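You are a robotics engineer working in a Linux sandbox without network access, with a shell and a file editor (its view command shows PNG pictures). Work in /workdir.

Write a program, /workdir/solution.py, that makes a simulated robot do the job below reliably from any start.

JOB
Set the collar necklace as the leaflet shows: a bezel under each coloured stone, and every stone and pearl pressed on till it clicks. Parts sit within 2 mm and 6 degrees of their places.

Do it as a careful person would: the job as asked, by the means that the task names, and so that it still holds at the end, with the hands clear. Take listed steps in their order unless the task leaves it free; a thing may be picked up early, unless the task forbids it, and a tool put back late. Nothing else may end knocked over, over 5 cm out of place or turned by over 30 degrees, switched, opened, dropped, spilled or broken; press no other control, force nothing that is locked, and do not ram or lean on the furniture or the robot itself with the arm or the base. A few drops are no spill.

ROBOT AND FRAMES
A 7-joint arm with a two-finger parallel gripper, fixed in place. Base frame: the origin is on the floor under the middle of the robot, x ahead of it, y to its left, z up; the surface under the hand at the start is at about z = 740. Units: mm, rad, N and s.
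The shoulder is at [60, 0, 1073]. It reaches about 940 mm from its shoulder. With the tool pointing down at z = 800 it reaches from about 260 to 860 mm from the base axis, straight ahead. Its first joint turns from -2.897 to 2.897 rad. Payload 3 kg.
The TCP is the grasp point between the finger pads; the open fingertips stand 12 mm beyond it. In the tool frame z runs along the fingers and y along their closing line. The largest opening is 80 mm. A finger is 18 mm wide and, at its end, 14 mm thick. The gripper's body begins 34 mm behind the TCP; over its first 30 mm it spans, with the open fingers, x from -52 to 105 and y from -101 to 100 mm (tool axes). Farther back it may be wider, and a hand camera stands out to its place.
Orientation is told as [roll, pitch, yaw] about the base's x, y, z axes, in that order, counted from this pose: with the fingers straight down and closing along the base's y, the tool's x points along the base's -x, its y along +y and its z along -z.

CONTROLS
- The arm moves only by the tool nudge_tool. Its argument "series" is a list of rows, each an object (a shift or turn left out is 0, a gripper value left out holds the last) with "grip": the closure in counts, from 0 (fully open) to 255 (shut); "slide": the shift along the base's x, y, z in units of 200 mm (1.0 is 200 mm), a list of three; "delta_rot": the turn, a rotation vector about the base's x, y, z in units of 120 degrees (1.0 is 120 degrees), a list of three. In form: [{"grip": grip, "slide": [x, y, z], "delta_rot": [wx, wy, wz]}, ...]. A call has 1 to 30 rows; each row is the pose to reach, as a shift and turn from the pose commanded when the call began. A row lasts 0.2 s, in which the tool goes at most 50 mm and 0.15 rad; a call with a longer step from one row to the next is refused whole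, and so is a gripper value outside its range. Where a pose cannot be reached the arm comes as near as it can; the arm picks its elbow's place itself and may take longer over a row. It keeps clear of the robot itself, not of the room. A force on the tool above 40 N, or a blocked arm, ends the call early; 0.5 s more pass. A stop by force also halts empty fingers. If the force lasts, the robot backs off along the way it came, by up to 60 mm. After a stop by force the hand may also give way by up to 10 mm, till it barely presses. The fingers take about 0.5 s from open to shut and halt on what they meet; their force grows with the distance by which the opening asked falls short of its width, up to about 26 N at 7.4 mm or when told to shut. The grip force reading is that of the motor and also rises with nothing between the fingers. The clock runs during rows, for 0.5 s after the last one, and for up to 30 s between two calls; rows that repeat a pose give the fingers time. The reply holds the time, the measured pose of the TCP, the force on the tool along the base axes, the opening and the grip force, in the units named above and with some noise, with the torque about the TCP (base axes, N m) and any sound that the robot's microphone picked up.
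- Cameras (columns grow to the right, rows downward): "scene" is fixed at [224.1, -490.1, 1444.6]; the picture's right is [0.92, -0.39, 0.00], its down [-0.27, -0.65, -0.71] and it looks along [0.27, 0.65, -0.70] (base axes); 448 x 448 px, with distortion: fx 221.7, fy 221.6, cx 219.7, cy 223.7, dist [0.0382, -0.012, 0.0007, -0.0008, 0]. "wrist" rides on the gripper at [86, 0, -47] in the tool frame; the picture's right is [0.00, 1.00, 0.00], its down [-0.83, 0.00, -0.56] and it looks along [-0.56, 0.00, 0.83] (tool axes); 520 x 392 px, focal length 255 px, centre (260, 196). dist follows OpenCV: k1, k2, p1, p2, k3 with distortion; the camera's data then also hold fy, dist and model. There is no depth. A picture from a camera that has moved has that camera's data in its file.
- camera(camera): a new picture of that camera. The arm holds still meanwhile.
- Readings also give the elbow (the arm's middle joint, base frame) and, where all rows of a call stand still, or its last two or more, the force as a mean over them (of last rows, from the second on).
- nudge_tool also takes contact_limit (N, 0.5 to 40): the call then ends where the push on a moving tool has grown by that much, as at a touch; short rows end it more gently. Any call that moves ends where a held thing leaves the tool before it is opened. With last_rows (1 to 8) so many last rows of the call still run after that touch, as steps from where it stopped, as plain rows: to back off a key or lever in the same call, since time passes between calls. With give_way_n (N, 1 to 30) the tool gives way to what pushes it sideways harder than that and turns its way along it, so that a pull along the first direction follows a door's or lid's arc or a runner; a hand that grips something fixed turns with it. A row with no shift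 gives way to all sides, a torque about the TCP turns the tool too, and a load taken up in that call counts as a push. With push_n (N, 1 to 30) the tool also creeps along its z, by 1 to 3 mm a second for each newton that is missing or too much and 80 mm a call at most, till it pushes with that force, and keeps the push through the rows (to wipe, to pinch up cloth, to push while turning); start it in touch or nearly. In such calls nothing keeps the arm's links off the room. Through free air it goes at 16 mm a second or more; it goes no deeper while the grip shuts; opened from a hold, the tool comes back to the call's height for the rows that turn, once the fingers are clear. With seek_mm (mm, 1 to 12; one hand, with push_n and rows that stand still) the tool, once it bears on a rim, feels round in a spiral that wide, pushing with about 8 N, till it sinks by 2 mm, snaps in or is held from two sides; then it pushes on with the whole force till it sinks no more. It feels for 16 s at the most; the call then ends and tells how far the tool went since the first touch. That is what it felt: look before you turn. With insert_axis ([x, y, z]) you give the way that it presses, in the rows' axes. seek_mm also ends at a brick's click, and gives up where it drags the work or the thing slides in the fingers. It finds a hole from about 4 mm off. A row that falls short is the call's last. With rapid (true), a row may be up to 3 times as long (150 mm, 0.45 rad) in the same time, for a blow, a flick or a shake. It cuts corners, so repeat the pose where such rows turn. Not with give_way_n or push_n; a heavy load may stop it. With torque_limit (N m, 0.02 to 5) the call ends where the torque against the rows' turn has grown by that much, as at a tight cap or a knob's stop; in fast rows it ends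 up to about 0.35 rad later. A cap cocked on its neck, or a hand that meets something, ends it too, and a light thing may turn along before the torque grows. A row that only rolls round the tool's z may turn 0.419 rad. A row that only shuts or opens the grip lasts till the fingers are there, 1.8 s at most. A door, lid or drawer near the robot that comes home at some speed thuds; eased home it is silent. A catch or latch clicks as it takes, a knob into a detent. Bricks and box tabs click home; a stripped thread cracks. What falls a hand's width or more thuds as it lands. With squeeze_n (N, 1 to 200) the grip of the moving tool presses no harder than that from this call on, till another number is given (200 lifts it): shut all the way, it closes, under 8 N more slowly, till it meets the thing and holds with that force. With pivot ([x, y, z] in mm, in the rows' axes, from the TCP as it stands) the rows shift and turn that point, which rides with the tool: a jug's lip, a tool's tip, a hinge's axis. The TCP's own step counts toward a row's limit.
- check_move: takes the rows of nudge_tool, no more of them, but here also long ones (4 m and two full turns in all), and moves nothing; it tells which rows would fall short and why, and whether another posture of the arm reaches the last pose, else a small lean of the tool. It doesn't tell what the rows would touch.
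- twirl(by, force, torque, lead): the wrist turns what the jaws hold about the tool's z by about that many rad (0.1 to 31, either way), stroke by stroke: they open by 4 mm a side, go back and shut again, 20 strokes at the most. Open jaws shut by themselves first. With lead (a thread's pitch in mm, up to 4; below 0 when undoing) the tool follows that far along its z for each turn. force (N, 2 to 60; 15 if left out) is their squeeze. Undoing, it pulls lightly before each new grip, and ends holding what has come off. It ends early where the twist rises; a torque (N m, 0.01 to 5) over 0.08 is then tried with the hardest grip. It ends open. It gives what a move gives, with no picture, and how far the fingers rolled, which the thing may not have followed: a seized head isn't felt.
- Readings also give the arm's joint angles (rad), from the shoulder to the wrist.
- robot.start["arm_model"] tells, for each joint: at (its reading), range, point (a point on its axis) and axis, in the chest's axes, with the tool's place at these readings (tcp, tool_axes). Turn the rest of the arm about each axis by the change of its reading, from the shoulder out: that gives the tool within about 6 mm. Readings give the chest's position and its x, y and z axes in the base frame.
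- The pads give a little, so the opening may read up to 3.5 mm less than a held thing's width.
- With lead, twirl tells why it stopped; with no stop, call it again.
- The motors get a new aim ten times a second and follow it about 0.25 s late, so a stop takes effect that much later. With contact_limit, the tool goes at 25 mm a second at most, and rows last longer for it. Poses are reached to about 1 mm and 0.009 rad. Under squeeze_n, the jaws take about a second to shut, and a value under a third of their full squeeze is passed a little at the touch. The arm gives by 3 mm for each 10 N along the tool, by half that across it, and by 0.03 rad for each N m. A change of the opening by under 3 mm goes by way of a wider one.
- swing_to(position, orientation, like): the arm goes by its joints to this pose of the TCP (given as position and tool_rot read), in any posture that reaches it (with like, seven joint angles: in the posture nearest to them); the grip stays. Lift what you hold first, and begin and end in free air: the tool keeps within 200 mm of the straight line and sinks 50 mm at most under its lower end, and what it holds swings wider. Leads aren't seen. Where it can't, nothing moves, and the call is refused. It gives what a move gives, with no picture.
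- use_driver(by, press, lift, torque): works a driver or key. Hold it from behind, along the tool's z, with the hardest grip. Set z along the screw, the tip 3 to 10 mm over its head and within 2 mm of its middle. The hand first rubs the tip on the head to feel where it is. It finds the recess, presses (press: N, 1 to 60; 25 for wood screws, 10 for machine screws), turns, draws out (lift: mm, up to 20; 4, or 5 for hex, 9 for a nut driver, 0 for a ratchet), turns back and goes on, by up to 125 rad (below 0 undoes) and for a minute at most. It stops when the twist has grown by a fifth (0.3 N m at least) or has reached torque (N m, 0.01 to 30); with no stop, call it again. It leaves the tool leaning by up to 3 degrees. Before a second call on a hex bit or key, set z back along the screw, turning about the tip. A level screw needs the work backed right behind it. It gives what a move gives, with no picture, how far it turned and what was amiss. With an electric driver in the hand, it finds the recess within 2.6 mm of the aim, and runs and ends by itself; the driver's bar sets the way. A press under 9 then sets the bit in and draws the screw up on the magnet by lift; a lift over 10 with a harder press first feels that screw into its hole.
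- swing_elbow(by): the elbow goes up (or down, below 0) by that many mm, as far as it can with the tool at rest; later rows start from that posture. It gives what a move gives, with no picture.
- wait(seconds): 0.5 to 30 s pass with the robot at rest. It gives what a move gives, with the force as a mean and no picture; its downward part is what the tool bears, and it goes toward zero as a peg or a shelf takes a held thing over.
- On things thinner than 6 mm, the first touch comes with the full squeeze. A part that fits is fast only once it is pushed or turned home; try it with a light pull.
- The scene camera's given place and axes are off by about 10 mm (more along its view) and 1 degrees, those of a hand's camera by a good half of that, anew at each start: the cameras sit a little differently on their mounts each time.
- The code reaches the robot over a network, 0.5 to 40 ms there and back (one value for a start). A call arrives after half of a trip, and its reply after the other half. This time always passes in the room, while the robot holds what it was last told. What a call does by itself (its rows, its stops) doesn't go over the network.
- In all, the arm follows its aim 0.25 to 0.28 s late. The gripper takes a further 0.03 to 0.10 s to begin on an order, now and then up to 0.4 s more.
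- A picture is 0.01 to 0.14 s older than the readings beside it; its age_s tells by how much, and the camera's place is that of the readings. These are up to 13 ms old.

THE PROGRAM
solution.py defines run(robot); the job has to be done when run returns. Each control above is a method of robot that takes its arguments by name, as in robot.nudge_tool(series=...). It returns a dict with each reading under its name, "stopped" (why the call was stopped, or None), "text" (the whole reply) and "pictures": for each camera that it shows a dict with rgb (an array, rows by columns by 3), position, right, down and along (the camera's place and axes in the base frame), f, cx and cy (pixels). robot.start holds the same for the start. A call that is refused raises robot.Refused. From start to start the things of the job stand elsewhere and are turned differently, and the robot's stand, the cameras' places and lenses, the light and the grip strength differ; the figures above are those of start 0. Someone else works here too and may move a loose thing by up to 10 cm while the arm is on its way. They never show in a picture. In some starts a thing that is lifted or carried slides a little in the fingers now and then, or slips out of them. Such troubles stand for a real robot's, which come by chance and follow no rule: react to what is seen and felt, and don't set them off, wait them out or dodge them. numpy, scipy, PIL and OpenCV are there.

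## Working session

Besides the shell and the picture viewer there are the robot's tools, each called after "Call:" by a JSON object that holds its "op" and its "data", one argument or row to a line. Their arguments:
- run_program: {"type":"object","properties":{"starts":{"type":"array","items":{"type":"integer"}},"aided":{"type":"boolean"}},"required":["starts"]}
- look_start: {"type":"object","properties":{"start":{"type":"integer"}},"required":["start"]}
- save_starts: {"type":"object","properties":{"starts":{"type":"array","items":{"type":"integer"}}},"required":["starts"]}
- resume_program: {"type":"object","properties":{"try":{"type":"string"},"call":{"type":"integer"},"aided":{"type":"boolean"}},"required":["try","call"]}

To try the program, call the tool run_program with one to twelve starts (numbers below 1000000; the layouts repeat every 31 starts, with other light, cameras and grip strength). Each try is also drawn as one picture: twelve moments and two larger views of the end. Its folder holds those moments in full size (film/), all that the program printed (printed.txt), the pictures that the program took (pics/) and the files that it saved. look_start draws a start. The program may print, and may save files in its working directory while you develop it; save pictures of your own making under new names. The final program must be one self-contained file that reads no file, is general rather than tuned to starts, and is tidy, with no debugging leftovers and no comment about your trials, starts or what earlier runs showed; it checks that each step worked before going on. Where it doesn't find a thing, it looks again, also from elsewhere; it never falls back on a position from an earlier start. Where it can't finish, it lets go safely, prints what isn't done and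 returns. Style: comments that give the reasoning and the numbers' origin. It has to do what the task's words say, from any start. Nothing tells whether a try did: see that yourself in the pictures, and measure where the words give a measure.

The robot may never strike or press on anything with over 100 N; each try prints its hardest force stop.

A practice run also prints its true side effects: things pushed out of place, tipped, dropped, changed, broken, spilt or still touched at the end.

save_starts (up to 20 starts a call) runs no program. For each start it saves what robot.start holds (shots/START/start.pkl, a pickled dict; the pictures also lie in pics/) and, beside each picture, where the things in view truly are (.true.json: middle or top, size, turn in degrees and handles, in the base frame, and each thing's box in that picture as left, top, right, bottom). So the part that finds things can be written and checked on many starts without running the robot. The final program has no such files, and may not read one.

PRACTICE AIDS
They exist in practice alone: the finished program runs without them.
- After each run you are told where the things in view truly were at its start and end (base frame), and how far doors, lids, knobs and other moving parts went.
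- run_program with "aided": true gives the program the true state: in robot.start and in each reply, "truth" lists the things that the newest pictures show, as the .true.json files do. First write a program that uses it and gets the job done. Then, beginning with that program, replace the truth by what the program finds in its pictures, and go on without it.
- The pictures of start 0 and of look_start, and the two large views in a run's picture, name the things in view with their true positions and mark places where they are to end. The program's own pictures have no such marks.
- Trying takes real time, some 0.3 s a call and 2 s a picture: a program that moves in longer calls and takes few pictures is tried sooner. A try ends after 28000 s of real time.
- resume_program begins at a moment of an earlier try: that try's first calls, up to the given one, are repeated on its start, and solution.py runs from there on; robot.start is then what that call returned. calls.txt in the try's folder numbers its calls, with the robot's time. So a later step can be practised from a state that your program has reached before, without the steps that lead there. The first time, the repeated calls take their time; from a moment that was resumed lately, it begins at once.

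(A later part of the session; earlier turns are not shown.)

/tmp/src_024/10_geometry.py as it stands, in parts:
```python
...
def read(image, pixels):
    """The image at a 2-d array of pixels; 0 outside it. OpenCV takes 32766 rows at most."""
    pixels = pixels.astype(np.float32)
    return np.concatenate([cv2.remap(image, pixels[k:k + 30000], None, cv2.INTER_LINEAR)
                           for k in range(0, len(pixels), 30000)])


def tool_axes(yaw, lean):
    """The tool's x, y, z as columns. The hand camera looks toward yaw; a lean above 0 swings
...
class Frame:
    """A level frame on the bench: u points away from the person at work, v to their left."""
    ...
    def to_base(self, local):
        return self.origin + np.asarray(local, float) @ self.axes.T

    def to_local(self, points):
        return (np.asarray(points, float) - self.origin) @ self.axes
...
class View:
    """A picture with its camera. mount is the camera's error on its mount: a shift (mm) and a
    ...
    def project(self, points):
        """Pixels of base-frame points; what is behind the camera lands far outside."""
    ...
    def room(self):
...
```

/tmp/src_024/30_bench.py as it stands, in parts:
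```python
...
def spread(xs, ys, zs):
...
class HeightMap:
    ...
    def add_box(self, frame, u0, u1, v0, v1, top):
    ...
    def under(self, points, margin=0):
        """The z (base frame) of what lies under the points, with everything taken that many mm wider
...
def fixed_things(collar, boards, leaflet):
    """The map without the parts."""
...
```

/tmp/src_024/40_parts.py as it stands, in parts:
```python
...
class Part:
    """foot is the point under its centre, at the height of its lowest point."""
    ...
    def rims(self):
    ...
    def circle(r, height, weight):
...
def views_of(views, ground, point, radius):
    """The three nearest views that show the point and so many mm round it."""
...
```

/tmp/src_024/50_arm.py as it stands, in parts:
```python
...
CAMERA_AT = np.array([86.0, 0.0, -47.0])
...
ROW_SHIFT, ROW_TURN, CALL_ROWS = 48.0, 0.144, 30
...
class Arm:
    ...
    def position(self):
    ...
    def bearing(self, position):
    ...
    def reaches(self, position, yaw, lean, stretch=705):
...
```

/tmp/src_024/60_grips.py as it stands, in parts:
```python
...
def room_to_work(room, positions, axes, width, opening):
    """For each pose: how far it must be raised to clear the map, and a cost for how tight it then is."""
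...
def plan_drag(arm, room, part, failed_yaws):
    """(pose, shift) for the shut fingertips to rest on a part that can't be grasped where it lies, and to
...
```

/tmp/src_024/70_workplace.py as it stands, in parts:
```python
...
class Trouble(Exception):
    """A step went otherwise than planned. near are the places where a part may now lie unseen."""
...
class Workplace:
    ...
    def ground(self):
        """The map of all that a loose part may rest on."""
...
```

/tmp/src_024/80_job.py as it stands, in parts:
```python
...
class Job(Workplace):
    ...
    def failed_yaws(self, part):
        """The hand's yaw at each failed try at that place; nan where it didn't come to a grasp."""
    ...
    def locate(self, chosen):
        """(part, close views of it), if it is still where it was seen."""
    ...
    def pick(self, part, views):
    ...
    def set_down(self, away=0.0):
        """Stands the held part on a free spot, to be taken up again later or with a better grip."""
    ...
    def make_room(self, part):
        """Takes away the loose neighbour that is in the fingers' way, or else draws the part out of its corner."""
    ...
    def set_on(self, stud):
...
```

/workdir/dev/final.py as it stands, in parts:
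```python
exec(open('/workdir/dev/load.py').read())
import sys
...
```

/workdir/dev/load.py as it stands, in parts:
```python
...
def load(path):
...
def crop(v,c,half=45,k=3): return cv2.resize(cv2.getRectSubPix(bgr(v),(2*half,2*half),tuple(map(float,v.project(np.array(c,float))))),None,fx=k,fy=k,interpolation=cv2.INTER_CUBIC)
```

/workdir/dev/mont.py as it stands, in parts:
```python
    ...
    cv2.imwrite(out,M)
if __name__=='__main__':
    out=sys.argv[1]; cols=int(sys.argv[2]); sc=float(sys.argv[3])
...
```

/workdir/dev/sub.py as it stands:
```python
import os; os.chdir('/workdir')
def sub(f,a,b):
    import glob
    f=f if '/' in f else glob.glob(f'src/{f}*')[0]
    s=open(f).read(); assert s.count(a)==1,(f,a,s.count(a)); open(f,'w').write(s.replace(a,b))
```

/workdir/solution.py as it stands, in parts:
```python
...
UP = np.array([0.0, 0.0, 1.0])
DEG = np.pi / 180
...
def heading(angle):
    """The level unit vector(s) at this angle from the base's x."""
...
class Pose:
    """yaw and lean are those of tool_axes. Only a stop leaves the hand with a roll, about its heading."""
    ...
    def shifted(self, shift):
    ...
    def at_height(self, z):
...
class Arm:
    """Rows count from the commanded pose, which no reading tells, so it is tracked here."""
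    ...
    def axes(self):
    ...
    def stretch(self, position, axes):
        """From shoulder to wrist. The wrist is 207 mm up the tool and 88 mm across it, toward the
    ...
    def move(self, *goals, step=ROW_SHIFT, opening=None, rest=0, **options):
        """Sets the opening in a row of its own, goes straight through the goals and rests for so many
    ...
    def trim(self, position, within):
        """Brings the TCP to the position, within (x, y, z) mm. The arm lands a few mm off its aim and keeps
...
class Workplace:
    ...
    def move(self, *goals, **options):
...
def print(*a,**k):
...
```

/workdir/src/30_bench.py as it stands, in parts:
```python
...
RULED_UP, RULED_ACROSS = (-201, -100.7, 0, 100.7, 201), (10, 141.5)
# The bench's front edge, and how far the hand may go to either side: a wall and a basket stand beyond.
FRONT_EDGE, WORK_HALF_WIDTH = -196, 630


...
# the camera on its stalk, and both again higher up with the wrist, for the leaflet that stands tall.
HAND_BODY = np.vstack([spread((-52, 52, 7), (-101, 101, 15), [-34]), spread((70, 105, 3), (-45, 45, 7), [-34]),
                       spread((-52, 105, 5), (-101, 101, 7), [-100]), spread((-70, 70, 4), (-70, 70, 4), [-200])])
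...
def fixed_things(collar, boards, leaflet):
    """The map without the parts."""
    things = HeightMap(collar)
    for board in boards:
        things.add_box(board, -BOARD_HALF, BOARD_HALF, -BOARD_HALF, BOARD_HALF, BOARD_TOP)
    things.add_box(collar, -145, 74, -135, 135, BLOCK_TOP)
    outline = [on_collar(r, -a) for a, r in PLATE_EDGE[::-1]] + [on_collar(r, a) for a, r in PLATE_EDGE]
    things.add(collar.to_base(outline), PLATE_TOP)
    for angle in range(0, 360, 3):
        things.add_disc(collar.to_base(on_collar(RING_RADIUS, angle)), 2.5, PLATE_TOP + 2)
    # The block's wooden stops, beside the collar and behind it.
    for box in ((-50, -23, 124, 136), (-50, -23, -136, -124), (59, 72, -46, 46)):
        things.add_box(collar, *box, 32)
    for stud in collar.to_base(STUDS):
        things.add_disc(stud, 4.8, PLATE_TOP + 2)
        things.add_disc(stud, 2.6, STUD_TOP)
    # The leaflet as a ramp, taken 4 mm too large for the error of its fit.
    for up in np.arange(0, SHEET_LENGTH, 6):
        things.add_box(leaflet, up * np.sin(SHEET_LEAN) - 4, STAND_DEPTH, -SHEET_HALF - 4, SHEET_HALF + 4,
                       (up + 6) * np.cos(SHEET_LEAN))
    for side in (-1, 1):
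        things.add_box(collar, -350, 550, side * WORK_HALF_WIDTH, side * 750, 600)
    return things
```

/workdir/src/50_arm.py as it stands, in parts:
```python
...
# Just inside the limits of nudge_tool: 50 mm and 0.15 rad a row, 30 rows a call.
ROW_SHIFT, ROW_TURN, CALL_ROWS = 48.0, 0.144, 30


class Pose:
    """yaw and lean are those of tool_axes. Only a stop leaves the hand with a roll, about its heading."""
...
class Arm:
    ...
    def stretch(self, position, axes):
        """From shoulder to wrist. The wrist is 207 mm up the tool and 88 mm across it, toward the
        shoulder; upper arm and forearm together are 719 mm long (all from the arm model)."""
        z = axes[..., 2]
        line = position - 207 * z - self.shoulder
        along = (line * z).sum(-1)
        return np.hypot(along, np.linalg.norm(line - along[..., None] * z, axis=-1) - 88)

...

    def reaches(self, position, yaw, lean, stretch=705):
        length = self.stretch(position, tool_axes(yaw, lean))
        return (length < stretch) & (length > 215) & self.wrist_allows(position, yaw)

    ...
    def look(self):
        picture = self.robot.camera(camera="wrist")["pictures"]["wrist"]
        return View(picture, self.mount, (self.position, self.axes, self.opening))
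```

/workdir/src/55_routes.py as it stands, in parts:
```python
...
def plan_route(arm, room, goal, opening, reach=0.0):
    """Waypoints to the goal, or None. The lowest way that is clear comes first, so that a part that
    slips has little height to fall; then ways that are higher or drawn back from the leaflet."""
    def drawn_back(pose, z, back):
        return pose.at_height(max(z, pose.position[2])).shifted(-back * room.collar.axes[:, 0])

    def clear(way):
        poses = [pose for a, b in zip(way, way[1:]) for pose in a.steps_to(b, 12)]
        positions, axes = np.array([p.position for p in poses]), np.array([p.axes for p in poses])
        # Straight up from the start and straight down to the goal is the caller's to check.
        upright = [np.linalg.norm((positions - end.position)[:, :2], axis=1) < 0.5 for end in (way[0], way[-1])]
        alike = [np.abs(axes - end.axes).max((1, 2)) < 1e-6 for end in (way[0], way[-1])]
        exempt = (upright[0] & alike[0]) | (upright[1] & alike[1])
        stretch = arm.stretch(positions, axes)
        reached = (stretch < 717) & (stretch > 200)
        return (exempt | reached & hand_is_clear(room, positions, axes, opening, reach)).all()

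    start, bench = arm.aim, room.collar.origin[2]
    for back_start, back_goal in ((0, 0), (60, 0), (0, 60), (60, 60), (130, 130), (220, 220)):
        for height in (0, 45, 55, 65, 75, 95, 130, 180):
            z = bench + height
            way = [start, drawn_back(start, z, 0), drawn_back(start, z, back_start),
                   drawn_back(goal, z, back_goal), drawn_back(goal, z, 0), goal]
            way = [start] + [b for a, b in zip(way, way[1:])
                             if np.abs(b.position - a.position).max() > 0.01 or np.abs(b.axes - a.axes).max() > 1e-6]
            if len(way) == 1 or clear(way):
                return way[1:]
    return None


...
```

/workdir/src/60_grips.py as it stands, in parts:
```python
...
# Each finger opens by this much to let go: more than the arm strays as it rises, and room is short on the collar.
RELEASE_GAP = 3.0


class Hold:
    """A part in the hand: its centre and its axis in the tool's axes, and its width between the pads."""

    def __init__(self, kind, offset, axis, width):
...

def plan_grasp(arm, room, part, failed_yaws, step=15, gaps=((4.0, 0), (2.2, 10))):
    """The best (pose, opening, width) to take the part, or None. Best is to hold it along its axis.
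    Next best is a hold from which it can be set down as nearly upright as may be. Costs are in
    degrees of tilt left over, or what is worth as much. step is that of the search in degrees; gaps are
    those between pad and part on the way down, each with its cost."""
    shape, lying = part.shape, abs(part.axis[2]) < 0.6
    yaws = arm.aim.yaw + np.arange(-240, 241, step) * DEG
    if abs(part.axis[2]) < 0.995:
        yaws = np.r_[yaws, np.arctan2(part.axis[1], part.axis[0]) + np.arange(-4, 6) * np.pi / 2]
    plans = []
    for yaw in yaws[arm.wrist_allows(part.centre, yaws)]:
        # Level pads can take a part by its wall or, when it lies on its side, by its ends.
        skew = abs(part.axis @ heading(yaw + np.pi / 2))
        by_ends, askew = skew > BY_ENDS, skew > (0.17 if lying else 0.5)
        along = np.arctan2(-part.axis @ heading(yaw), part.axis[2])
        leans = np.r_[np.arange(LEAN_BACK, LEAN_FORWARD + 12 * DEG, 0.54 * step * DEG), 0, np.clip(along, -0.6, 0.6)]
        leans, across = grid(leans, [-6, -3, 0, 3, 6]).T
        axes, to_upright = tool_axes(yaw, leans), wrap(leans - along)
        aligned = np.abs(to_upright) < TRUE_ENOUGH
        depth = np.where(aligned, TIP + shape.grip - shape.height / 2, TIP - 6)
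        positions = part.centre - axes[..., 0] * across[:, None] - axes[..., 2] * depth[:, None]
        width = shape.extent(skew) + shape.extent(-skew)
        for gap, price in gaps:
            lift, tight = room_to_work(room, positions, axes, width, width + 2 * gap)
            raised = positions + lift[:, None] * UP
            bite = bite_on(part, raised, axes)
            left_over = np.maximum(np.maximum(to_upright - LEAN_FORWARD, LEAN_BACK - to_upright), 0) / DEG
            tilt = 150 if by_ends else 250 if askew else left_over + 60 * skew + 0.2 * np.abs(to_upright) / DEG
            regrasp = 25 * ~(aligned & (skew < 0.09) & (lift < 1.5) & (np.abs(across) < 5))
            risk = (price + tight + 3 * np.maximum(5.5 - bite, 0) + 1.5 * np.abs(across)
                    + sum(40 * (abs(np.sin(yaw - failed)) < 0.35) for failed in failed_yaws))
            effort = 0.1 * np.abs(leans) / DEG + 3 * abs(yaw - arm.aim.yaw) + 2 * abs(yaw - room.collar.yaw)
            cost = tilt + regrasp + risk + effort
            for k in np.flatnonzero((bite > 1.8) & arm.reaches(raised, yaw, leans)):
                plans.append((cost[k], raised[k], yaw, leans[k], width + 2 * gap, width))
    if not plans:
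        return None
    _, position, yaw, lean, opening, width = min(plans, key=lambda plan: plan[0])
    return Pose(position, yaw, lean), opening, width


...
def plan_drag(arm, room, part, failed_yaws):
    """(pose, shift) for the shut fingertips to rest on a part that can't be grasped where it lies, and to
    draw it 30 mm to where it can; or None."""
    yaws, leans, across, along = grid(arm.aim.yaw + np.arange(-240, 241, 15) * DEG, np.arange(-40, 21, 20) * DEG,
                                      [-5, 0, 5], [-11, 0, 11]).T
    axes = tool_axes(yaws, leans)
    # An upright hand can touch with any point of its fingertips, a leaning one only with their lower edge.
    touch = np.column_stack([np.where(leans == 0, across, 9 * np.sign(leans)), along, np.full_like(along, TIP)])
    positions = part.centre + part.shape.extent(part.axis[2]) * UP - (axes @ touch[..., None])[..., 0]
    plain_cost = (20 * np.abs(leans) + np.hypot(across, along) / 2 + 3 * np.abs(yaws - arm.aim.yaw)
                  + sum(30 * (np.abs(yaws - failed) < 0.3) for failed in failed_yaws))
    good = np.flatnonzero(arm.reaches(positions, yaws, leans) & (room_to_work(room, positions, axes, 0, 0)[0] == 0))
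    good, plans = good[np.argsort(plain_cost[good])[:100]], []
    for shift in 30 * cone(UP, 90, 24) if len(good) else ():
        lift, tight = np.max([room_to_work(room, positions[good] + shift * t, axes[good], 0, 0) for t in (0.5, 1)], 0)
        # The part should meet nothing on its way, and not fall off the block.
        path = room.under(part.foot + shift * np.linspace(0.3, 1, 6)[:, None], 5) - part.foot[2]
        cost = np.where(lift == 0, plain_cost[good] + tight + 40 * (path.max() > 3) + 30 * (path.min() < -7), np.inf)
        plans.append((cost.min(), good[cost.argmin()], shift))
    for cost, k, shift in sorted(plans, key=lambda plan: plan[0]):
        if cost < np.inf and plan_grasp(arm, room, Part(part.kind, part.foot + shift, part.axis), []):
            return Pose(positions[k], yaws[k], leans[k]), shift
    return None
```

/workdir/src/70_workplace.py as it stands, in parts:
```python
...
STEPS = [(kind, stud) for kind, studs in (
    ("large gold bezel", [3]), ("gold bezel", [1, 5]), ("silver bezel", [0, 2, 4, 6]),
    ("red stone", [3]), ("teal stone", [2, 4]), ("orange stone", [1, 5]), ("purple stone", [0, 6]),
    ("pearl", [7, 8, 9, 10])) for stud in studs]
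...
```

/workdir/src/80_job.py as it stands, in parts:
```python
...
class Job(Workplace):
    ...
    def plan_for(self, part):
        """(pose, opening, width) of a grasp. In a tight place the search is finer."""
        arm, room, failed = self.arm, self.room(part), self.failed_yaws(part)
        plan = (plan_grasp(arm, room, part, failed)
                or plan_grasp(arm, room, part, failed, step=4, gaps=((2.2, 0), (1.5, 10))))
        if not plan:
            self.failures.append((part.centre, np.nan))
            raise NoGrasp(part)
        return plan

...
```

View /tmp/m.png

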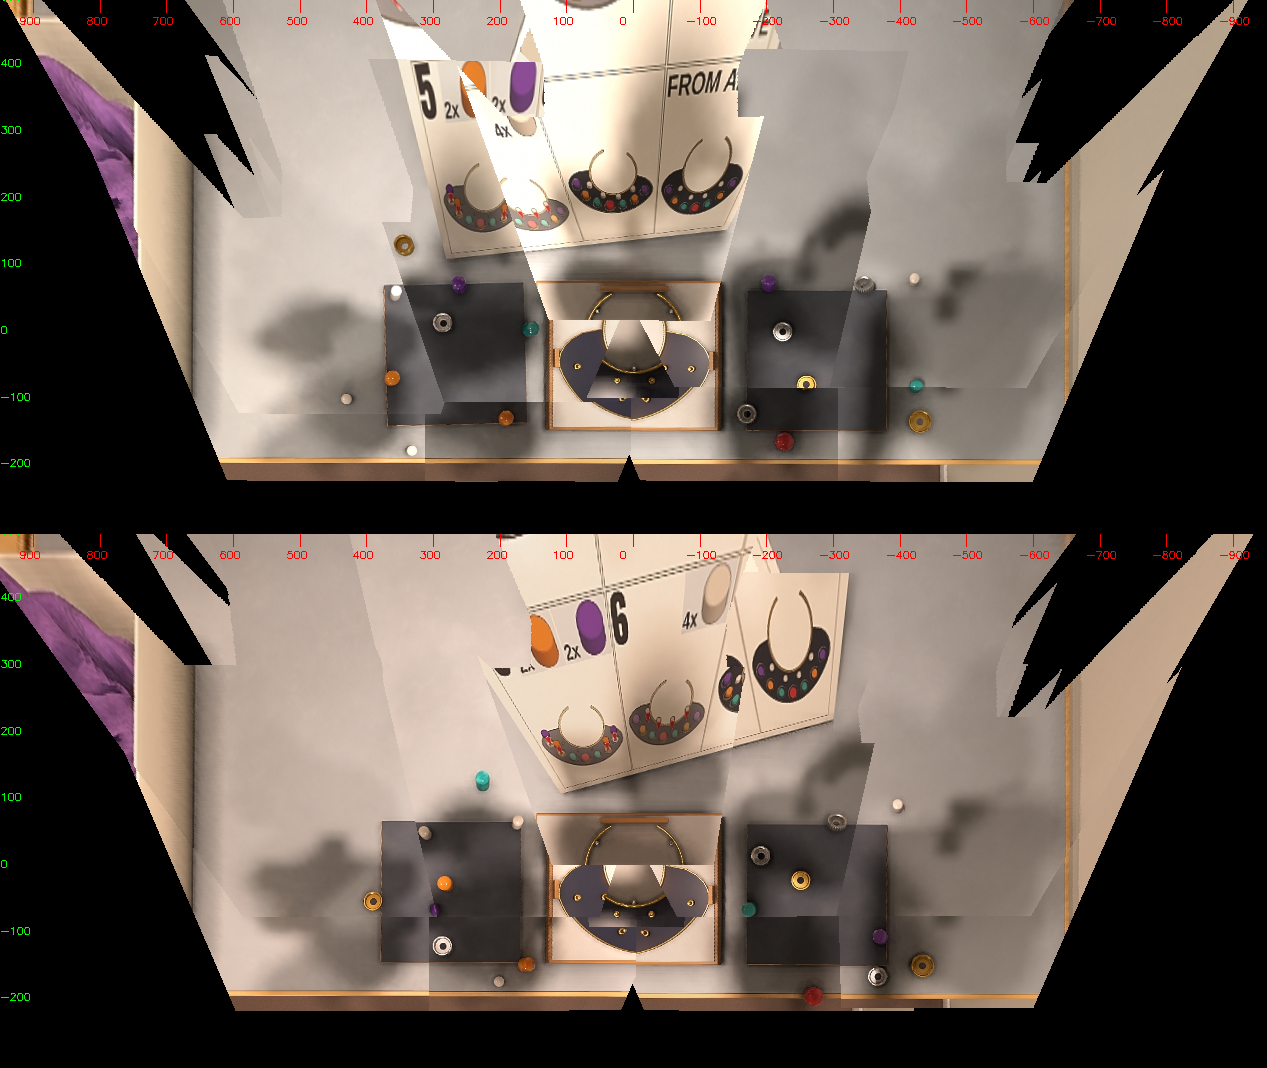

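```bash
cd /workdir; cat > /tmp/reach.py <<'E'

def run(robot):
    arm=Arm(robot); np.set_printoptions(suppress=True,linewidth=200)
    b=88*DEG
    def at(r,z,yaw,lean): return Pose(np.r_[arm.shoulder[:2]+r*heading(b)[:2],z],b+yaw*DEG,lean*DEG)
    arm.move(arm.aim.at_height(1050)); arm.move(at(600,1050,0,0)); arm.move(at(650,900,160,-30))
    for yaw,lean in ((165,-44),(180,-35),(150,-44)):
        arm.move(at(750,830,yaw,lean))
        for st in (700,706,710,713,715,717,719,722):
            rs=np.arange(750,950,0.25); r=rs[np.argmin([abs(arm.stretch(at(x,775,yaw,lean).position,at(x,775,yaw,lean).axes)-st) for x in rs])]
            P=at(r,775,yaw,lean)
            ok=arm.move(P.shifted(11*UP)); e0=arm.position-P.shifted(11*UP).position
            arm.trim(P.position+11*UP,(0.6,0.6,2)); e1=arm.position-P.shifted(11*UP).position
            ok2=arm.move(P,step=4,contact_limit=4); e2=arm.position-P.position
            print(yaw,lean,st,r,round(np.linalg.norm(P.position-arm.shoulder)),ok,ok2,e0.round(1),e1.round(1),e2.round(1),'rot',round(Rotation.from_matrix(arm.axes@P.axes.T).magnitude()/DEG,1),np.round(arm.reading['joint angles'],2)[1:6],arm.reading['wrist_force'],'OUT' if 'out of reach' in arm.reading['text'] else '',str(arm.reading['stopped'])[:30])
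    arm.move(at(700,900,150,-44))
E
cat src/*.py /tmp/reach.py > solution.py
```

```text
(no output)
```

Call:
{"op": "run_program", "data": {
  "starts": [25],
  "aided": true
}}

```text
start 25: the program ran to its end; ended at 85 s after 78 calls; force stops 0; side effects: none; picture: runs/027_start25/film.png
truly, at the start (base frame, mm): bezel middle [541.0, 365.0, 750.0], turned 127.0 degrees; bezel middle [614.0, 238.0, 750.0], turned -70.0 degrees; bezel middle [106.0, 833.0, 744.0], turned -94.0 degrees; large bezel middle [620.0, 96.0, 744.0], turned -170.0 degrees; bezel middle [450.0, 116.0, 744.0], turned -158.0 degrees; bezel middle [181.0, 521.0, 750.0], turned -123.0 degrees; bezel middle [434.0, 283.0, 750.0], turned 12.0 degrees; snap stone middle [37.0, 756.0, 749.0], turned 129.0 degrees; snap stone middle [85.0, 612.0, 755.0], turned 172.0 degrees; snap stone middle [72.0, 670.0, 755.0], turned 134.0 degrees; large snap stone middle [400.0, 203.0, 749.0], turned 111.0 degrees; snap stone middle [477.0, 227.0, 755.0], turned -72.0 degrees; snap stone middle [247.0, 621.0, 755.0], turned -68.0 degrees; snap stone middle [350.0, 238.0, 749.0], turned -65.0 degrees; snap pearl middle [754.0, 250.0, 747.0], turned 44.0 degrees; snap pearl middle [135.0, 785.0, 747.0], turned 100.0 degrees
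truly, at the end (base frame, mm): bezel middle [541.0, 365.0, 750.0], turned 127.0 degrees; bezel middle [614.0, 238.0, 750.0], turned -70.0 degrees; bezel middle [106.0, 833.0, 744.0], turned -94.0 degrees; large bezel middle [620.0, 96.0, 744.0], turned -170.0 degrees; bezel middle [450.0, 116.0, 744.0], turned -158.0 degrees; bezel middle [181.0, 521.0, 750.0], turned -123.0 degrees; bezel middle [434.0, 283.0, 750.0], turned 12.0 degrees; snap stone middle [37.0, 756.0, 749.0], turned 129.0 degrees; snap stone middle [85.0, 612.0, 755.0], turned 172.0 degrees; snap stone middle [72.0, 670.0, 755.0], turned 134.0 degrees; large snap stone middle [400.0, 203.0, 749.0], turned 111.0 degrees; snap stone middle [477.0, 227.0, 755.0], turned -72.0 degrees; snap stone middle [247.0, 621.0, 755.0], turned -68.0 degrees; snap pearl middle [135.0, 785.0, 747.0], turned 100.0 degrees; snap pearl middle [279.0, 672.0, 747.0], turned -45.0 degrees; bead board middle [164.0, 623.0, 743.0], turned -45.0 degrees
]  None
165 -44 722 896.25 944 True True [ 0.6 -1.8 -0.6] [-0.7 -1.8 -0.5] [-0.2 -2.9  0.4] rot 0.3 [ 1.58 -0.15  0.51 -0.29  0.34] [0.6, -1.0, -0.2]  None
180 -35 700 867.5 917 True True [-0.5 -2.2 -0.1] [ 0.1 -0.5 -0.1] [-0.1 -0.5 -0.1] rot 0.3 [ 1.34  0.26  0.92 -0.5   0.31] [-0.9, -0.6, -0.1]  None
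180 -35 706 873.75 923 True True [ 0.  -0.8  0.4] [-0.7  0.2  0. ] [-0.6 -0.5  0.4] rot 0.2 [ 1.38  0.28  0.84 -0.49  0.35] [-0.4, 0.8, 0.2]  None
180 -35 710 878.0 927 True True [ 0.7 -0.9  0.4] [-0.2  0.3 -0.5] [ 0.2 -0.4  0.1] rot 0.2 [ 1.42  0.29  0.77 -0.48  0.38] [-0.1, -0.3, 0.2]  None
180 -35 713 881.0 930 True True [ 0.8 -0.4 -0.4] [-0.3  0.2 -0.3] [0.1 0.1 0.2] rot 0.2 [ 1.45  0.3   0.71 -0.48  0.4 ] [-0.1, -0.2, 0.8]  None
180 -35 715 883.0 932 True True [-1.1  0.  -0.4] [0.2 0.2 0.7] [-0.4  0.5  0.2] rot 0.2 [ 1.48  0.31  0.65 -0.47  0.43] [-0.9, 0.0, -0.2]  None
180 -35 717 885.25 934 True True [ 0.4 -0.3 -0.9] [ 0.4 -0.3 -0.9] [ 0.1 -0.2  0.5] rot 0.3 [ 1.51  0.32  0.61 -0.46  0.45] [-1.1, 0.5, -0.7]  None
180 -35 719 887.25 936 True True [-0.2 -0.8  0.6] [-0.2 -0.   0.4] [-0.4 -0.1 -0.2] rot 0.2 [ 1.6   0.32  0.44 -0.41  0.52] [0.0, 0.5, 0.3]  None
180 -35 722 890.25 939 True False [0.3 0.1 0.6] [0.3 0.1 0.6] [ 0.1 -2.2  4.1] rot 0.2 [ 1.52  0.08  0.55 -0.11  0.46] [-0.2, -0.7, -0.9] OUT None
150 -44 700 866.75 917 True True [1.4 0.7 0.3] [-0.2 -0.6 -0.8] [ 0.1 -0.2 -0.1] rot 0.3 [ 1.44 -0.66  0.93  0.16  0.29] [0.5, 0.1, 0.3]  None
150 -44 706 873.0 922 True True [-1.1  0.1  0.2] [-0.4 -0.1  0.1] [ 0.3 -0.3 -0.2] rot 0.3 [ 1.47 -0.65  0.86  0.15  0.33] [-0.3, 0.3, 0.3]  None
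150 -44 710 877.25 926 True True [-0.2 -0.2  1.1] [-0.2 -0.2  1.1] [-0.  -0.4  0.5] rot 0.2 [ 1.49 -0.65  0.8   0.13  0.36] [-0.7, 0.4, 0.2]  None
150 -44 713 880.25 929 True True [-0.2 -0.   0. ] [-0.2 -0.   0. ] [-0.4 -0.1  0.5] rot 0.3 [ 1.52 -0.65  0.74  0.12  0.39] [-0.2, -0.4, -0.2]  None
150 -44 715 882.5 931 True True [ 0.3 -0.4 -0.8] [ 0.3 -0.4 -0.8] [ 0.4 -0.3 -0.5] rot 0.3 [ 1.54 -0.64  0.68  0.11  0.41] [0.8, -0.4, 0.2]  None
150 -44 717 884.5 933 True True [-0.4 -0.6 -0.5] [0.4 0.6 0. ] [-1.  -0.1  0. ] rot 0.2 [ 1.56 -0.64  0.63  0.1   0.44] [-0.5, -0.1, 0.1]  None
150 -44 719 886.5 935 True True [ 0.3 -0.5 -0.6] [ 0.3 -0.5 -0.6] [-0.8 -0.3  0.3] rot 0.3 [ 1.59 -0.64  0.55  0.09  0.47] [0.4, 0.4, -0.4]  None
150 -44 722 889.75 938 True False [-0.2  0.2  0.2] [-0.2  0.2  0.2] [-0.2 -2.   4.6] rot 0.3 [ 1.59 -0.6   0.53  0.05  0.48] [-0.5, -0.2, 0.0] OUT None
```

```bash
cd /workdir; nproc; cat > dev/mc2.py <<'E'
# geometry-only test of the chain look -> grasp -> carry, for parts anywhere within reach
exec(open('/workdir/dev/load.py').read())
from multiprocessing import Pool
import builtins
class R:
    class Refused(Exception): pass
R.start=pickle.load(open('/workdir/shots/0/start.pkl','rb'))
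PIC=R.start['pictures']['wrist']
class FArm(Arm):
    def put(s,p):
        s.aim=p; s.reading=dict(position=p.position,tool_rot=Rotation.from_matrix(p.axes@tool_axes(0,0).T).as_euler('xyz'),grip_width=max(80*(1-s.counts/255),s.held),stopped=None,text='')
        s.reading['joint angles']=[0]*7
    held=0
    def call(s,poses,o):
        for p in poses:
            if s.stretch(p.position,p.axes)>719: s.bad.append('stretch')
            t=p.yaw-s.bearing(p.position)
            if not -2.08<t<3.65: s.bad.append('wrist')
        s.rows+=len(poses); s.put(poses[-1]); return True
    def look(s):
        A=s.axes; right=A[:,1]; along=A@np.array([-0.562,0,0.827]); down=np.cross(along,right)
        return View(dict(PIC,position=s.position+A@CAMERA_AT,right=right,down=down,along=along),np.zeros(6),(s.position,A,s.opening))
class FJob(Job):
    def scan(s,*a,**k): pass
    def study(s,part,views):
        if not [v for v in views if views_of([v],s.ground(),part.centre,8)]: raise Trouble('unseen')
        return part
    def plan_for(s,part):
        p=Job.plan_for(s,part); s.arm.held=p[2]; return p
    def check_over(s,stud): pass
    def press(s,seat): return True
    def lies_flat(s,*a): return True
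COLL=[(639,114,0),(442,463,45),(478,498,45),(406,427,45),(540,115,0),(740,65,0),(512,463,45),(371,393,45),(371,463,45),(690,15,0),(640,-37,0),(590,165,0),(336,428,45)]
def case(seed):
    rng=np.random.default_rng(seed); x,y,a=COLL[seed%len(COLL)]; C=Frame(x,y,740,a*DEG)
    L=Frame(*C.to_base([rng.uniform(117,165),rng.uniform(-120,100),0]),C.yaw+rng.uniform(-12,12)*DEG)
    G=fixed_things(C,[Frame(*C.to_base([-36,s*272,0]),C.yaw) for s in (-1,1)],L)
    arm=FArm(R); arm.bad=[]; arm.rows=0; J=FJob(arm); J.collar=C; J.bench=G
    kind=['silver bezel','teal stone','pearl','large gold bezel'][seed%4]
    while 1:
        p=np.array([rng.uniform(-190,135),rng.choice([-1,1])*rng.uniform(150,460),0]); moved=rng.random()<MOVED
        if moved: p=p+rng.uniform(40,100)*heading(rng.uniform(0,7))
        f=C.to_base(p); f[2]=G.under(f); P=Part(kind,f,score=1.); d=np.linalg.norm(P.centre-arm.shoulder)
        if f[2]>747 or G.under(P.rims(),2).max()>f[2]+0.1 or G.under(P.rims(),8).max()>748 or p[0]<-190 or d>940: continue
        if d>890 or abs(p[1])>470 or p[0]>90 or rng.random()<0.1: break
    J.loose=[P]; arm.put(Pose(C.to_base([-100,0,88]),C.yaw+rng.choice([-80,0,80])*DEG)); log=[]; t0=time.process_time()
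    for k in range(6):
        try:
            try: J.pick(*J.locate(J.loose[0]))
            except NoGrasp as t:
                P0=t.part; plan=plan_drag(arm,J.room(P0),P0,J.failed_yaws(P0)); arm.held=0
                J.make_room(P0); f=P0.foot+plan[1]; f[2]=G.under(f); J.loose=[Part(kind,f,score=1.)]; log.append('drag'); continue
            if J.hold.is_true: J.set_on(7 if kind=='pearl' else 3); log.append('OK'); break
            J.set_down(); log.append('down')
        except Trouble as e:
            log.append(str(e)[-22:])
            if J.hold: break
            J.move(arm.aim.at_height(max(arm.position[2],815)))
    return dict(seed=seed,kind=kind,p=p[:2].round().astype(int).tolist(),d=round(d),moved=bool(moved),leaf=L.to_local(P.centre)[:2].round().astype(int).tolist(),log=log,bad=set(arm.bad),rows=arm.rows,cpu=time.process_time()-t0)
MOVED=0.5
if __name__=='__main__':
    cv2.setNumThreads(1)
    with Pool(os.cpu_count()) as pool: Rs=pool.map(case,range(int(sys.argv[1]),int(sys.argv[2])),2)
    F=[r for r in Rs if r['log'][-1]!='OK']; 
    print('cases',len(Rs),'failed',len(F),'unmoved failed',sum(not r['moved'] for r in F),'drags',sum('drag' in r['log'] for r in Rs),'retry',sum(bool(set(r['log'])-{'OK','down','drag'}) for r in Rs),'bad',sum(bool(r['bad']) for r in Rs),'rows',np.mean([r['rows'] for r in Rs]).round(),'cpu',np.max([r['cpu'] for r in Rs]).round(1))
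    for r in ([r for r in Rs if r['bad'] or set(r['log'])-{'OK','down','drag'} or r['log'][-1]!='OK'])[:int(sys.argv[3]) if sys.argv[3:] else 40]: print(r['seed'],r['kind'][-5:],r['p'],r['d'],'M' if r['moved'] else '','leaf',r['leaf'],list(dict.fromkeys(r['log'])),r['bad'] or '')
E
export OMP_NUM_THREADS=1 OPENBLAS_NUM_THREADS=1; time python3 dev/mc2.py 0 200 50
```

```text
2
cases 200 failed 3 unmoved failed 1 drags 0 retry 4 bad 0 rows 58.0 cpu 13.3
67 bezel [136, 335] 936 M leaf [1, 428] ["e hand can't get at it"] 
91 bezel [113, 323] 883  leaf [15, 243] ["e hand can't get at it"] 
149 stone [3, -501] 878 M leaf [-67, -449] [" arm doesn't get there", 'down', 'OK'] 
165 stone [192, 250] 923 M leaf [80, 236] ["e hand can't get at it"] 
real	2m59.707s
user	3m38.642s
sys	0m7.200s
```

```bash
cd /workdir; ls runs/027_start25/film runs/024_start25/film; python3 -c "
from PIL import Image
import glob
F=sorted(glob.glob('runs/024_start25/film/*'))
print([Image.open(f).size for f in F[:2]])
G=sorted(glob.glob('runs/027_start25/film/*'))
m=Image.new('RGB',(1400,900))
m.paste(Image.open(F[0]).convert('RGB').crop((90,20,260,170)).resize((680,600),Image.BICUBIC),(0,0))
im=Image.open(G[6]).convert('RGB'); m.paste(im.resize((700,700),Image.BICUBIC),(700,0))
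m.save('/tmp/m.png')"
```

```text
runs/024_start25/film:
00_0s.png
01_28s.png
02_64s.png
03_96s.png
04_121s.png
05_156s.png
06_207s.png
07_259s.png
08_347s.png
09_484s.png
10_632s.png
11_743s.png

runs/027_start25/film:
00_0s.png
01_9s.png
02_20s.png
03_26s.png
04_32s.png
05_42s.png
06_48s.png
07_59s.png
08_65s.png
09_70s.png
10_81s.png
11_85s.png
[(640, 400), (640, 400)]
```

View /tmp/m.png

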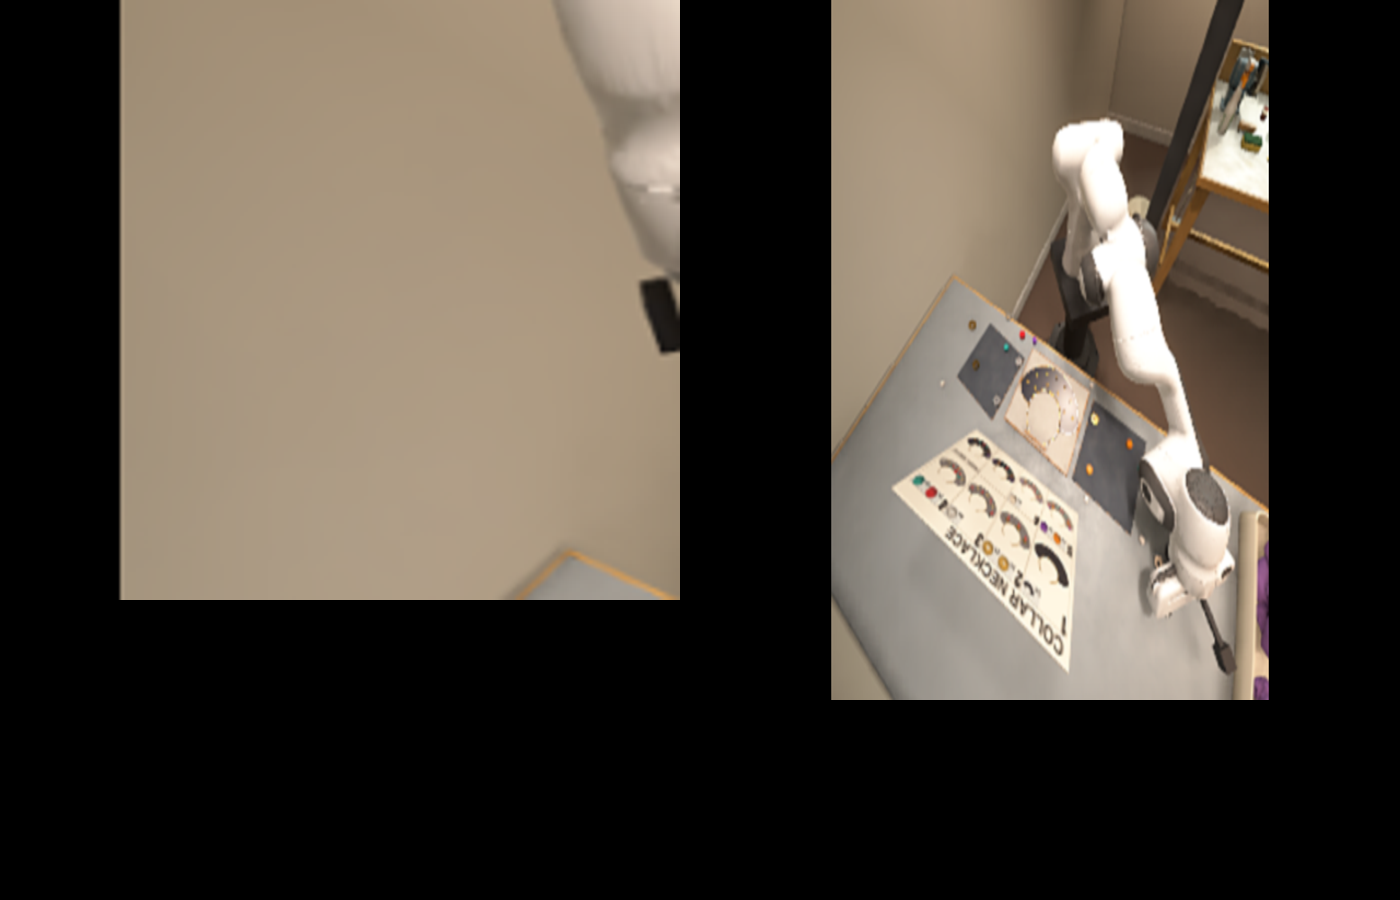

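```bash
cd /workdir; cat > /tmp/reach.py <<'E'

def run(robot):
    import pickle
    arm=Arm(robot); S=View(robot.start['pictures']['scene']); out=[]
    print(S.eye)
    arm.move(arm.aim.at_height(1150))
    for yaw,lean in ((45,0),(135,0),(225,0),(225,-44)):
        arm.move(Pose([420,520,1130],yaw*DEG,lean*DEG),rest=2)
        out.append((robot.camera(camera='scene')['pictures']['scene'],arm.position,arm.axes))
    pickle.dump(out,open('hand.pkl','wb'))
E
cat src/*.py /tmp/reach.py > solution.py; cat runs/024_start25/pics/000_scene.json
```

```text
{"position": [398.0, 643.1, 1442.0], "right": [-0.9592, 0.2826, 0.0], "down": [0.248, 0.8419, -0.4792], "along": [-0.1354, -0.4597, -0.8777], "f": 179.5, "cx": 219.7, "cy": 223.7, "fy": 179.4, "dist": [0.0382, -0.012, 0.0007, -0.0008, 0], "model": "radial", "age_s": 0.031}
```

```bash
cd /workdir; sed -i 's/at_height(1150)/at_height(1050)/; s/\[420,520,1130\]/[360,380,1030]/' /tmp/reach.py; cat src/*.py /tmp/reach.py > solution.py
```

```text
(no output)
```

Call:
{"op": "run_program", "data": {
  "starts": [25],
  "aided": true
}}

```text
start 25: the program ran to its end; ended at 12 s after 9 calls; force stops 0; side effects: none; picture: runs/028_start25/film.png
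truly, at the start (base frame, mm): bezel middle [541.0, 365.0, 750.0], turned 127.0 degrees; bezel middle [614.0, 238.0, 750.0], turned -70.0 degrees; bezel middle [106.0, 833.0, 744.0], turned -94.0 degrees; large bezel middle [620.0, 96.0, 744.0], turned -170.0 degrees; bezel middle [450.0, 116.0, 744.0], turned -158.0 degrees; bezel middle [181.0, 521.0, 750.0], turned -123.0 degrees; bezel middle [434.0, 283.0, 750.0], turned 12.0 degrees; snap stone middle [37.0, 756.0, 749.0], turned 129.0 degrees; snap stone middle [85.0, 612.0, 755.0], turned 172.0 degrees; snap stone middle [72.0, 670.0, 755.0], turned 134.0 degrees; large snap stone middle [400.0, 203.0, 749.0], turned 111.0 degrees; snap stone middle [477.0, 227.0, 755.0], turned -72.0 degrees; snap stone middle [247.0, 621.0, 755.0], turned -68.0 degrees; snap stone middle [350.0, 238.0, 749.0], turned -65.0 degrees; snap pearl middle [754.0, 250.0, 747.0], turned 44.0 degrees; snap pearl middle [135.0, 785.0, 747.0], turned 100.0 degrees
truly, at the end (base frame, mm): bezel middle [541.0, 365.0, 750.0], turned 127.0 degrees; bezel middle [614.0, 238.0, 750.0], turned -70.0 degrees; bezel middle [106.0, 833.0, 744.0], turned -94.0 degrees; large bezel middle [620.0, 96.0, 744.0], turned -170.0 degrees; bezel middle [450.0, 116.0, 744.0], turned -158.0 degrees; bezel middle [181.0, 521.0, 750.0], turned -123.0 degrees; bezel middle [434.0, 283.0, 750.0], turned 12.0 degrees; snap stone middle [37.0, 756.0, 749.0], turned 129.0 degrees; snap stone middle [85.0, 612.0, 755.0], turned 172.0 degrees; snap stone middle [72.0, 670.0, 755.0], turned 134.0 degrees; large snap stone middle [400.0, 203.0, 749.0], turned 111.0 degrees; snap stone middle [477.0, 227.0, 755.0], turned -72.0 degrees; snap stone middle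 [247.0, 621.0, 755.0], turned -68.0 degrees; snap stone middle [350.0, 238.0, 749.0], turned -65.0 degrees; snap pearl middle [754.0, 250.0, 747.0], turned 44.0 degrees; snap pearl middle [135.0, 785.0, 747.0], turned 100.0 degrees
[ 398.   643.1 1442. ]
```

```bash
cd /workdir; cat > /tmp/a.py <<'E'
exec(open('/workdir/dev/load.py').read())
O=pickle.load(open(sorted(glob.glob('runs/*_start25/hand.pkl'))[-1],'rb')); T=[]
for pic,p,A in O:
    v=View(pic); c=p+A@np.array([40,0,-50.]); h=45;k=7
    im=crop(v,c,h,k); f=lambda q:tuple(np.round((v.project(p+A@np.array(q,float))-v.project(c)+h)*k).astype(int))
    for y in (-45,-25,0,25,45): cv2.circle(im,f([95,y,-47]),2,(0,0,255),-1)
    for y in (-101,101):
        for x in (-52,52): cv2.circle(im,f([x,y,-50]),2,(0,255,0),-1)
    T.append(im)
cv2.imwrite('/tmp/m.png',np.vstack([np.hstack(T[:2]),np.hstack(T[2:])]))
E
python3 /tmp/a.py
```

```text
(no output)
```

View /tmp/m.png

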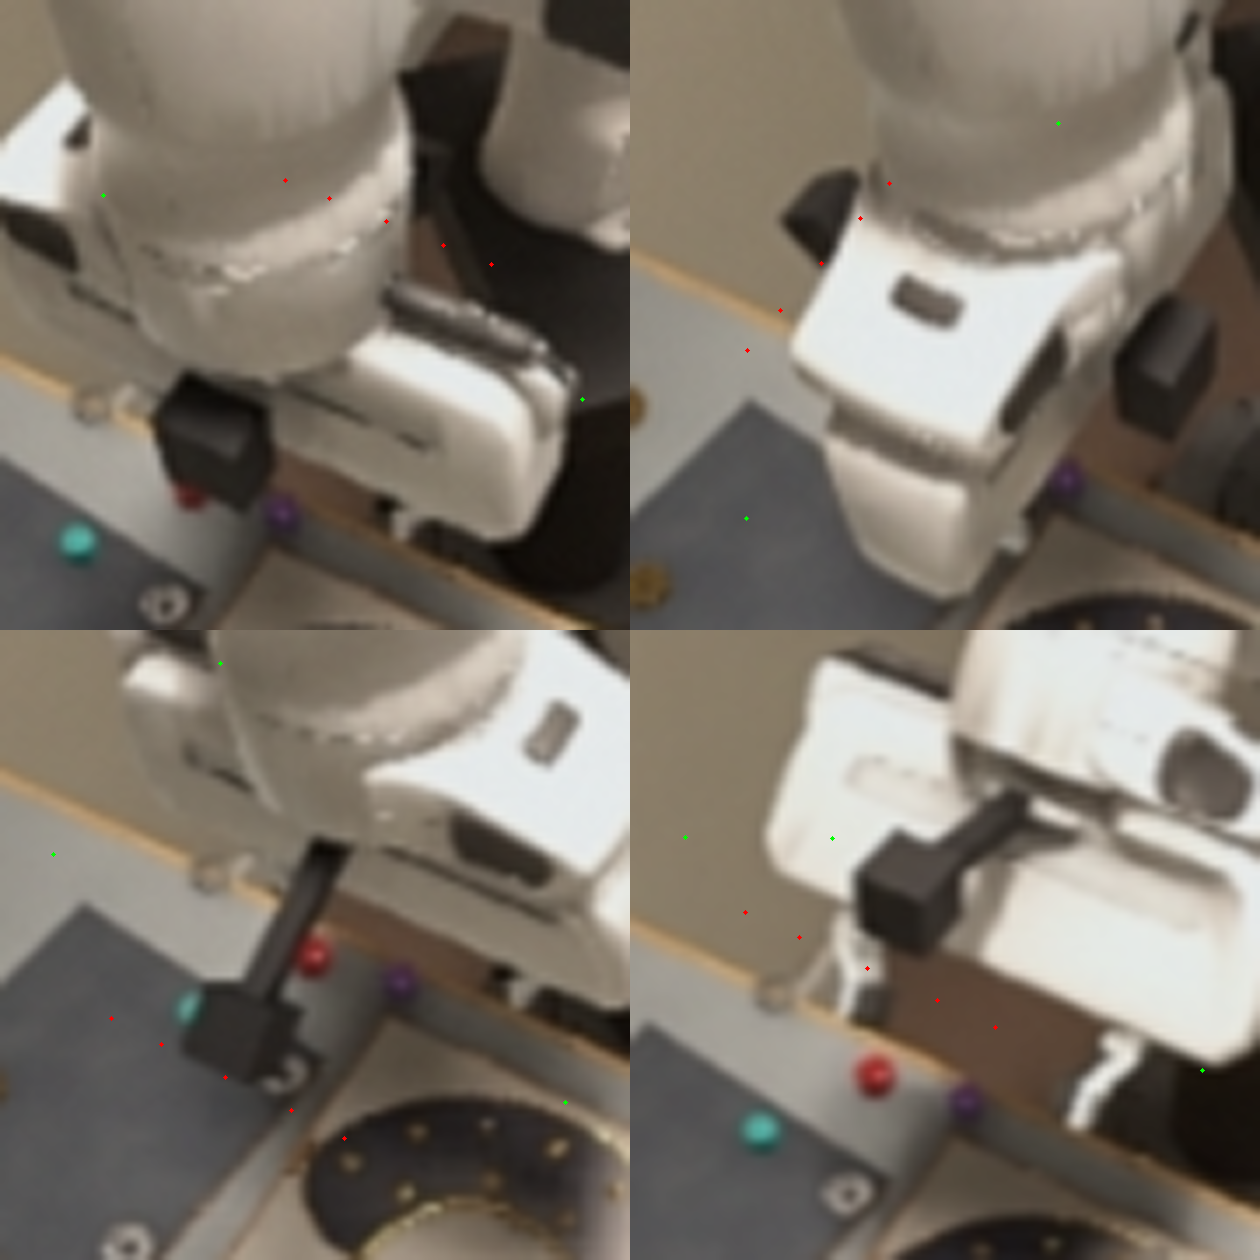

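```bash
cd /workdir; cat > /tmp/e.py <<'E'
exec(open('/workdir/dev/sub.py').read())
sub('30','''# The bench's front edge, and how far the hand may go to either side: a wall and a basket stand beyond.
FRONT_EDGE, WORK_HALF_WIDTH = -196, 630
''','''# The bench's front edge, and how far it is free to either side: beyond, a wall stands to the right and a
# basket to the left, whose contents reach less than 100 mm high.
FRONT_EDGE, FREE_HALF_WIDTH, BASKET_TOP = -196, 650, 100
''')
sub('30','''    for side in (-1, 1):
        things.add_box(collar, -350, 550, side * WORK_HALF_WIDTH, side * 750, 600)
''','''    for side, top in ((-1, 600), (1, BASKET_TOP)):
        things.add_box(collar, -350, 550, side * FREE_HALF_WIDTH, side * 750, top)
''')
sub('30','spread((70, 105, 3), (-45, 45, 7), [-34])','spread((70, 105, 3), (-24, 24, 5), [-34])')
sub('50','''ROW_SHIFT, ROW_TURN, CALL_ROWS = 48.0, 0.144, 30
''','''ROW_SHIFT, ROW_TURN, CALL_ROWS = 48.0, 0.144, 30
# Upper arm and forearm together are this long (from the arm model). An easy stretch leaves room to correct a pose.
FULL_STRETCH, EASY_STRETCH = 719, 705
''')
sub('50','''        """From shoulder to wrist. The wrist is 207 mm up the tool and 88 mm across it, toward the
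        shoulder; upper arm and forearm together are 719 mm long (all from the arm model)."""''',
'''        """From shoulder to wrist. By the arm model, the wrist is 207 mm up the tool and 88 mm across it,
        toward the shoulder."""''')
sub('50','stretch=705','stretch=EASY_STRETCH')
sub('55','''    slips has little height to fall; then ways that are higher or drawn back from the leaflet."""
    def drawn_back(pose, z, back):
        return pose.at_height(max(z, pose.position[2])).shifted(-back * room.collar.axes[:, 0])
''','''    slips has little height to fall; then ways that are higher or drawn back toward the shoulder, which
    leads away from the leaflet, the wall and the end of the arm's reach."""
    def drawn_back(pose, z, back):
        return pose.at_height(max(z, pose.position[2])).shifted(-back * heading(arm.bearing(pose.position)))
''')
sub('55','(stretch < 717)','(stretch < FULL_STRETCH - 1)')
sub('60','''def plan_grasp(arm, room, part, failed_yaws, step=15, gaps=((4.0, 0), (2.2, 10))):''',
'''def plan_grasp(arm, room, part, failed_yaws, step=15, gaps=USUAL_GAPS):''')
sub('60','''RELEASE_GAP = 3.0
''','''RELEASE_GAP = 3.0
# The gaps between a part and the two pads on the way down, and their cost. With one gap wide the hand stays
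# 20 mm farther from what is in its way, and that finger pushes the part to the middle as it shuts.
USUAL_GAPS = (4, 4, 0), (2.2, 2.2, 10)
LAST_GAPS = (2.2, 2.2, 0), (1.5, 1.5, 10), (3, 43, 20), (43, 3, 20)
''')
sub('60','''step is that of the search in degrees; gaps are
    those between pad and part on the way down, each with its cost."""''','''step is that of the search in degrees."""''')
sub('60','''        for gap, price in gaps:
            lift, tight = room_to_work(room, positions, axes, width, width + 2 * gap)
            raised = positions + lift[:, None] * UP
''','''        for left, right, price in gaps:
            positions, opening = centred + axes[..., 1] * (left - right) / 2, width + left + right
            lift, tight = room_to_work(room, positions, axes, width, opening)
            raised = positions + lift[:, None] * UP
''')
sub('60','positions = part.centre - axes[..., 0] * across','centred = part.centre - axes[..., 0] * across')
sub('60','''                    + sum(40 * (abs(np.sin(yaw - failed)) < 0.35) for failed in failed_yaws))
''','''                    + 3 * np.maximum(arm.stretch(raised, axes) - EASY_STRETCH, 0)
                    + sum(40 * (abs(np.sin(yaw - failed)) < 0.35) for failed in failed_yaws))
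''')
sub('60','''arm.reaches(raised, yaw, leans)):
                plans.append((cost[k], raised[k], yaw, leans[k], width + 2 * gap, width))''','''arm.reaches(raised, yaw, leans, FULL_STRETCH - 2)):
                plans.append((cost[k], raised[k], yaw, leans[k], opening, width))''')
sub('60','''    good = np.flatnonzero(arm.reaches(positions, yaws, leans) & (room_to_work(room, positions, axes, 0, 0)[0] == 0))
''','''    good = np.flatnonzero(arm.reaches(positions, yaws, leans, FULL_STRETCH - 2)
                          & (room_to_work(room, positions, axes, 0, 0)[0] == 0))
''')
sub('80','''        plan = (plan_grasp(arm, room, part, failed)
                or plan_grasp(arm, room, part, failed, step=4, gaps=((2.2, 0), (1.5, 10))))
''','''        plan = plan_grasp(arm, room, part, failed) or plan_grasp(arm, room, part, failed, step=4, gaps=LAST_GAPS)
''')
E
python3 /tmp/e.py; grep -n WORK_HALF src/*; export OMP_NUM_THREADS=1 OPENBLAS_NUM_THREADS=1; time python3 dev/mc2.py 0 500 50
```

```text
cases 500 failed 5 unmoved failed 0 drags 1 retry 5 bad 0 rows 58.0 cpu 26.7
165 stone [192, 250] 923 M leaf [80, 236] ["e hand can't get at it"] 
264 bezel [178, -270] 752 M leaf [59, -251] [' no way to set it down'] 
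318 pearl [150, 285] 909 M leaf [31, 235] ["e hand can't get at it"] 
320 bezel [206, -221] 831 M leaf [82, -247] ["e hand can't get at it"] 
480 bezel [224, 274] 880 M leaf [61, 260] ["e hand can't get at it"] 
real	6m18.344s
user	9m50.787s
sys	0m17.037s
```

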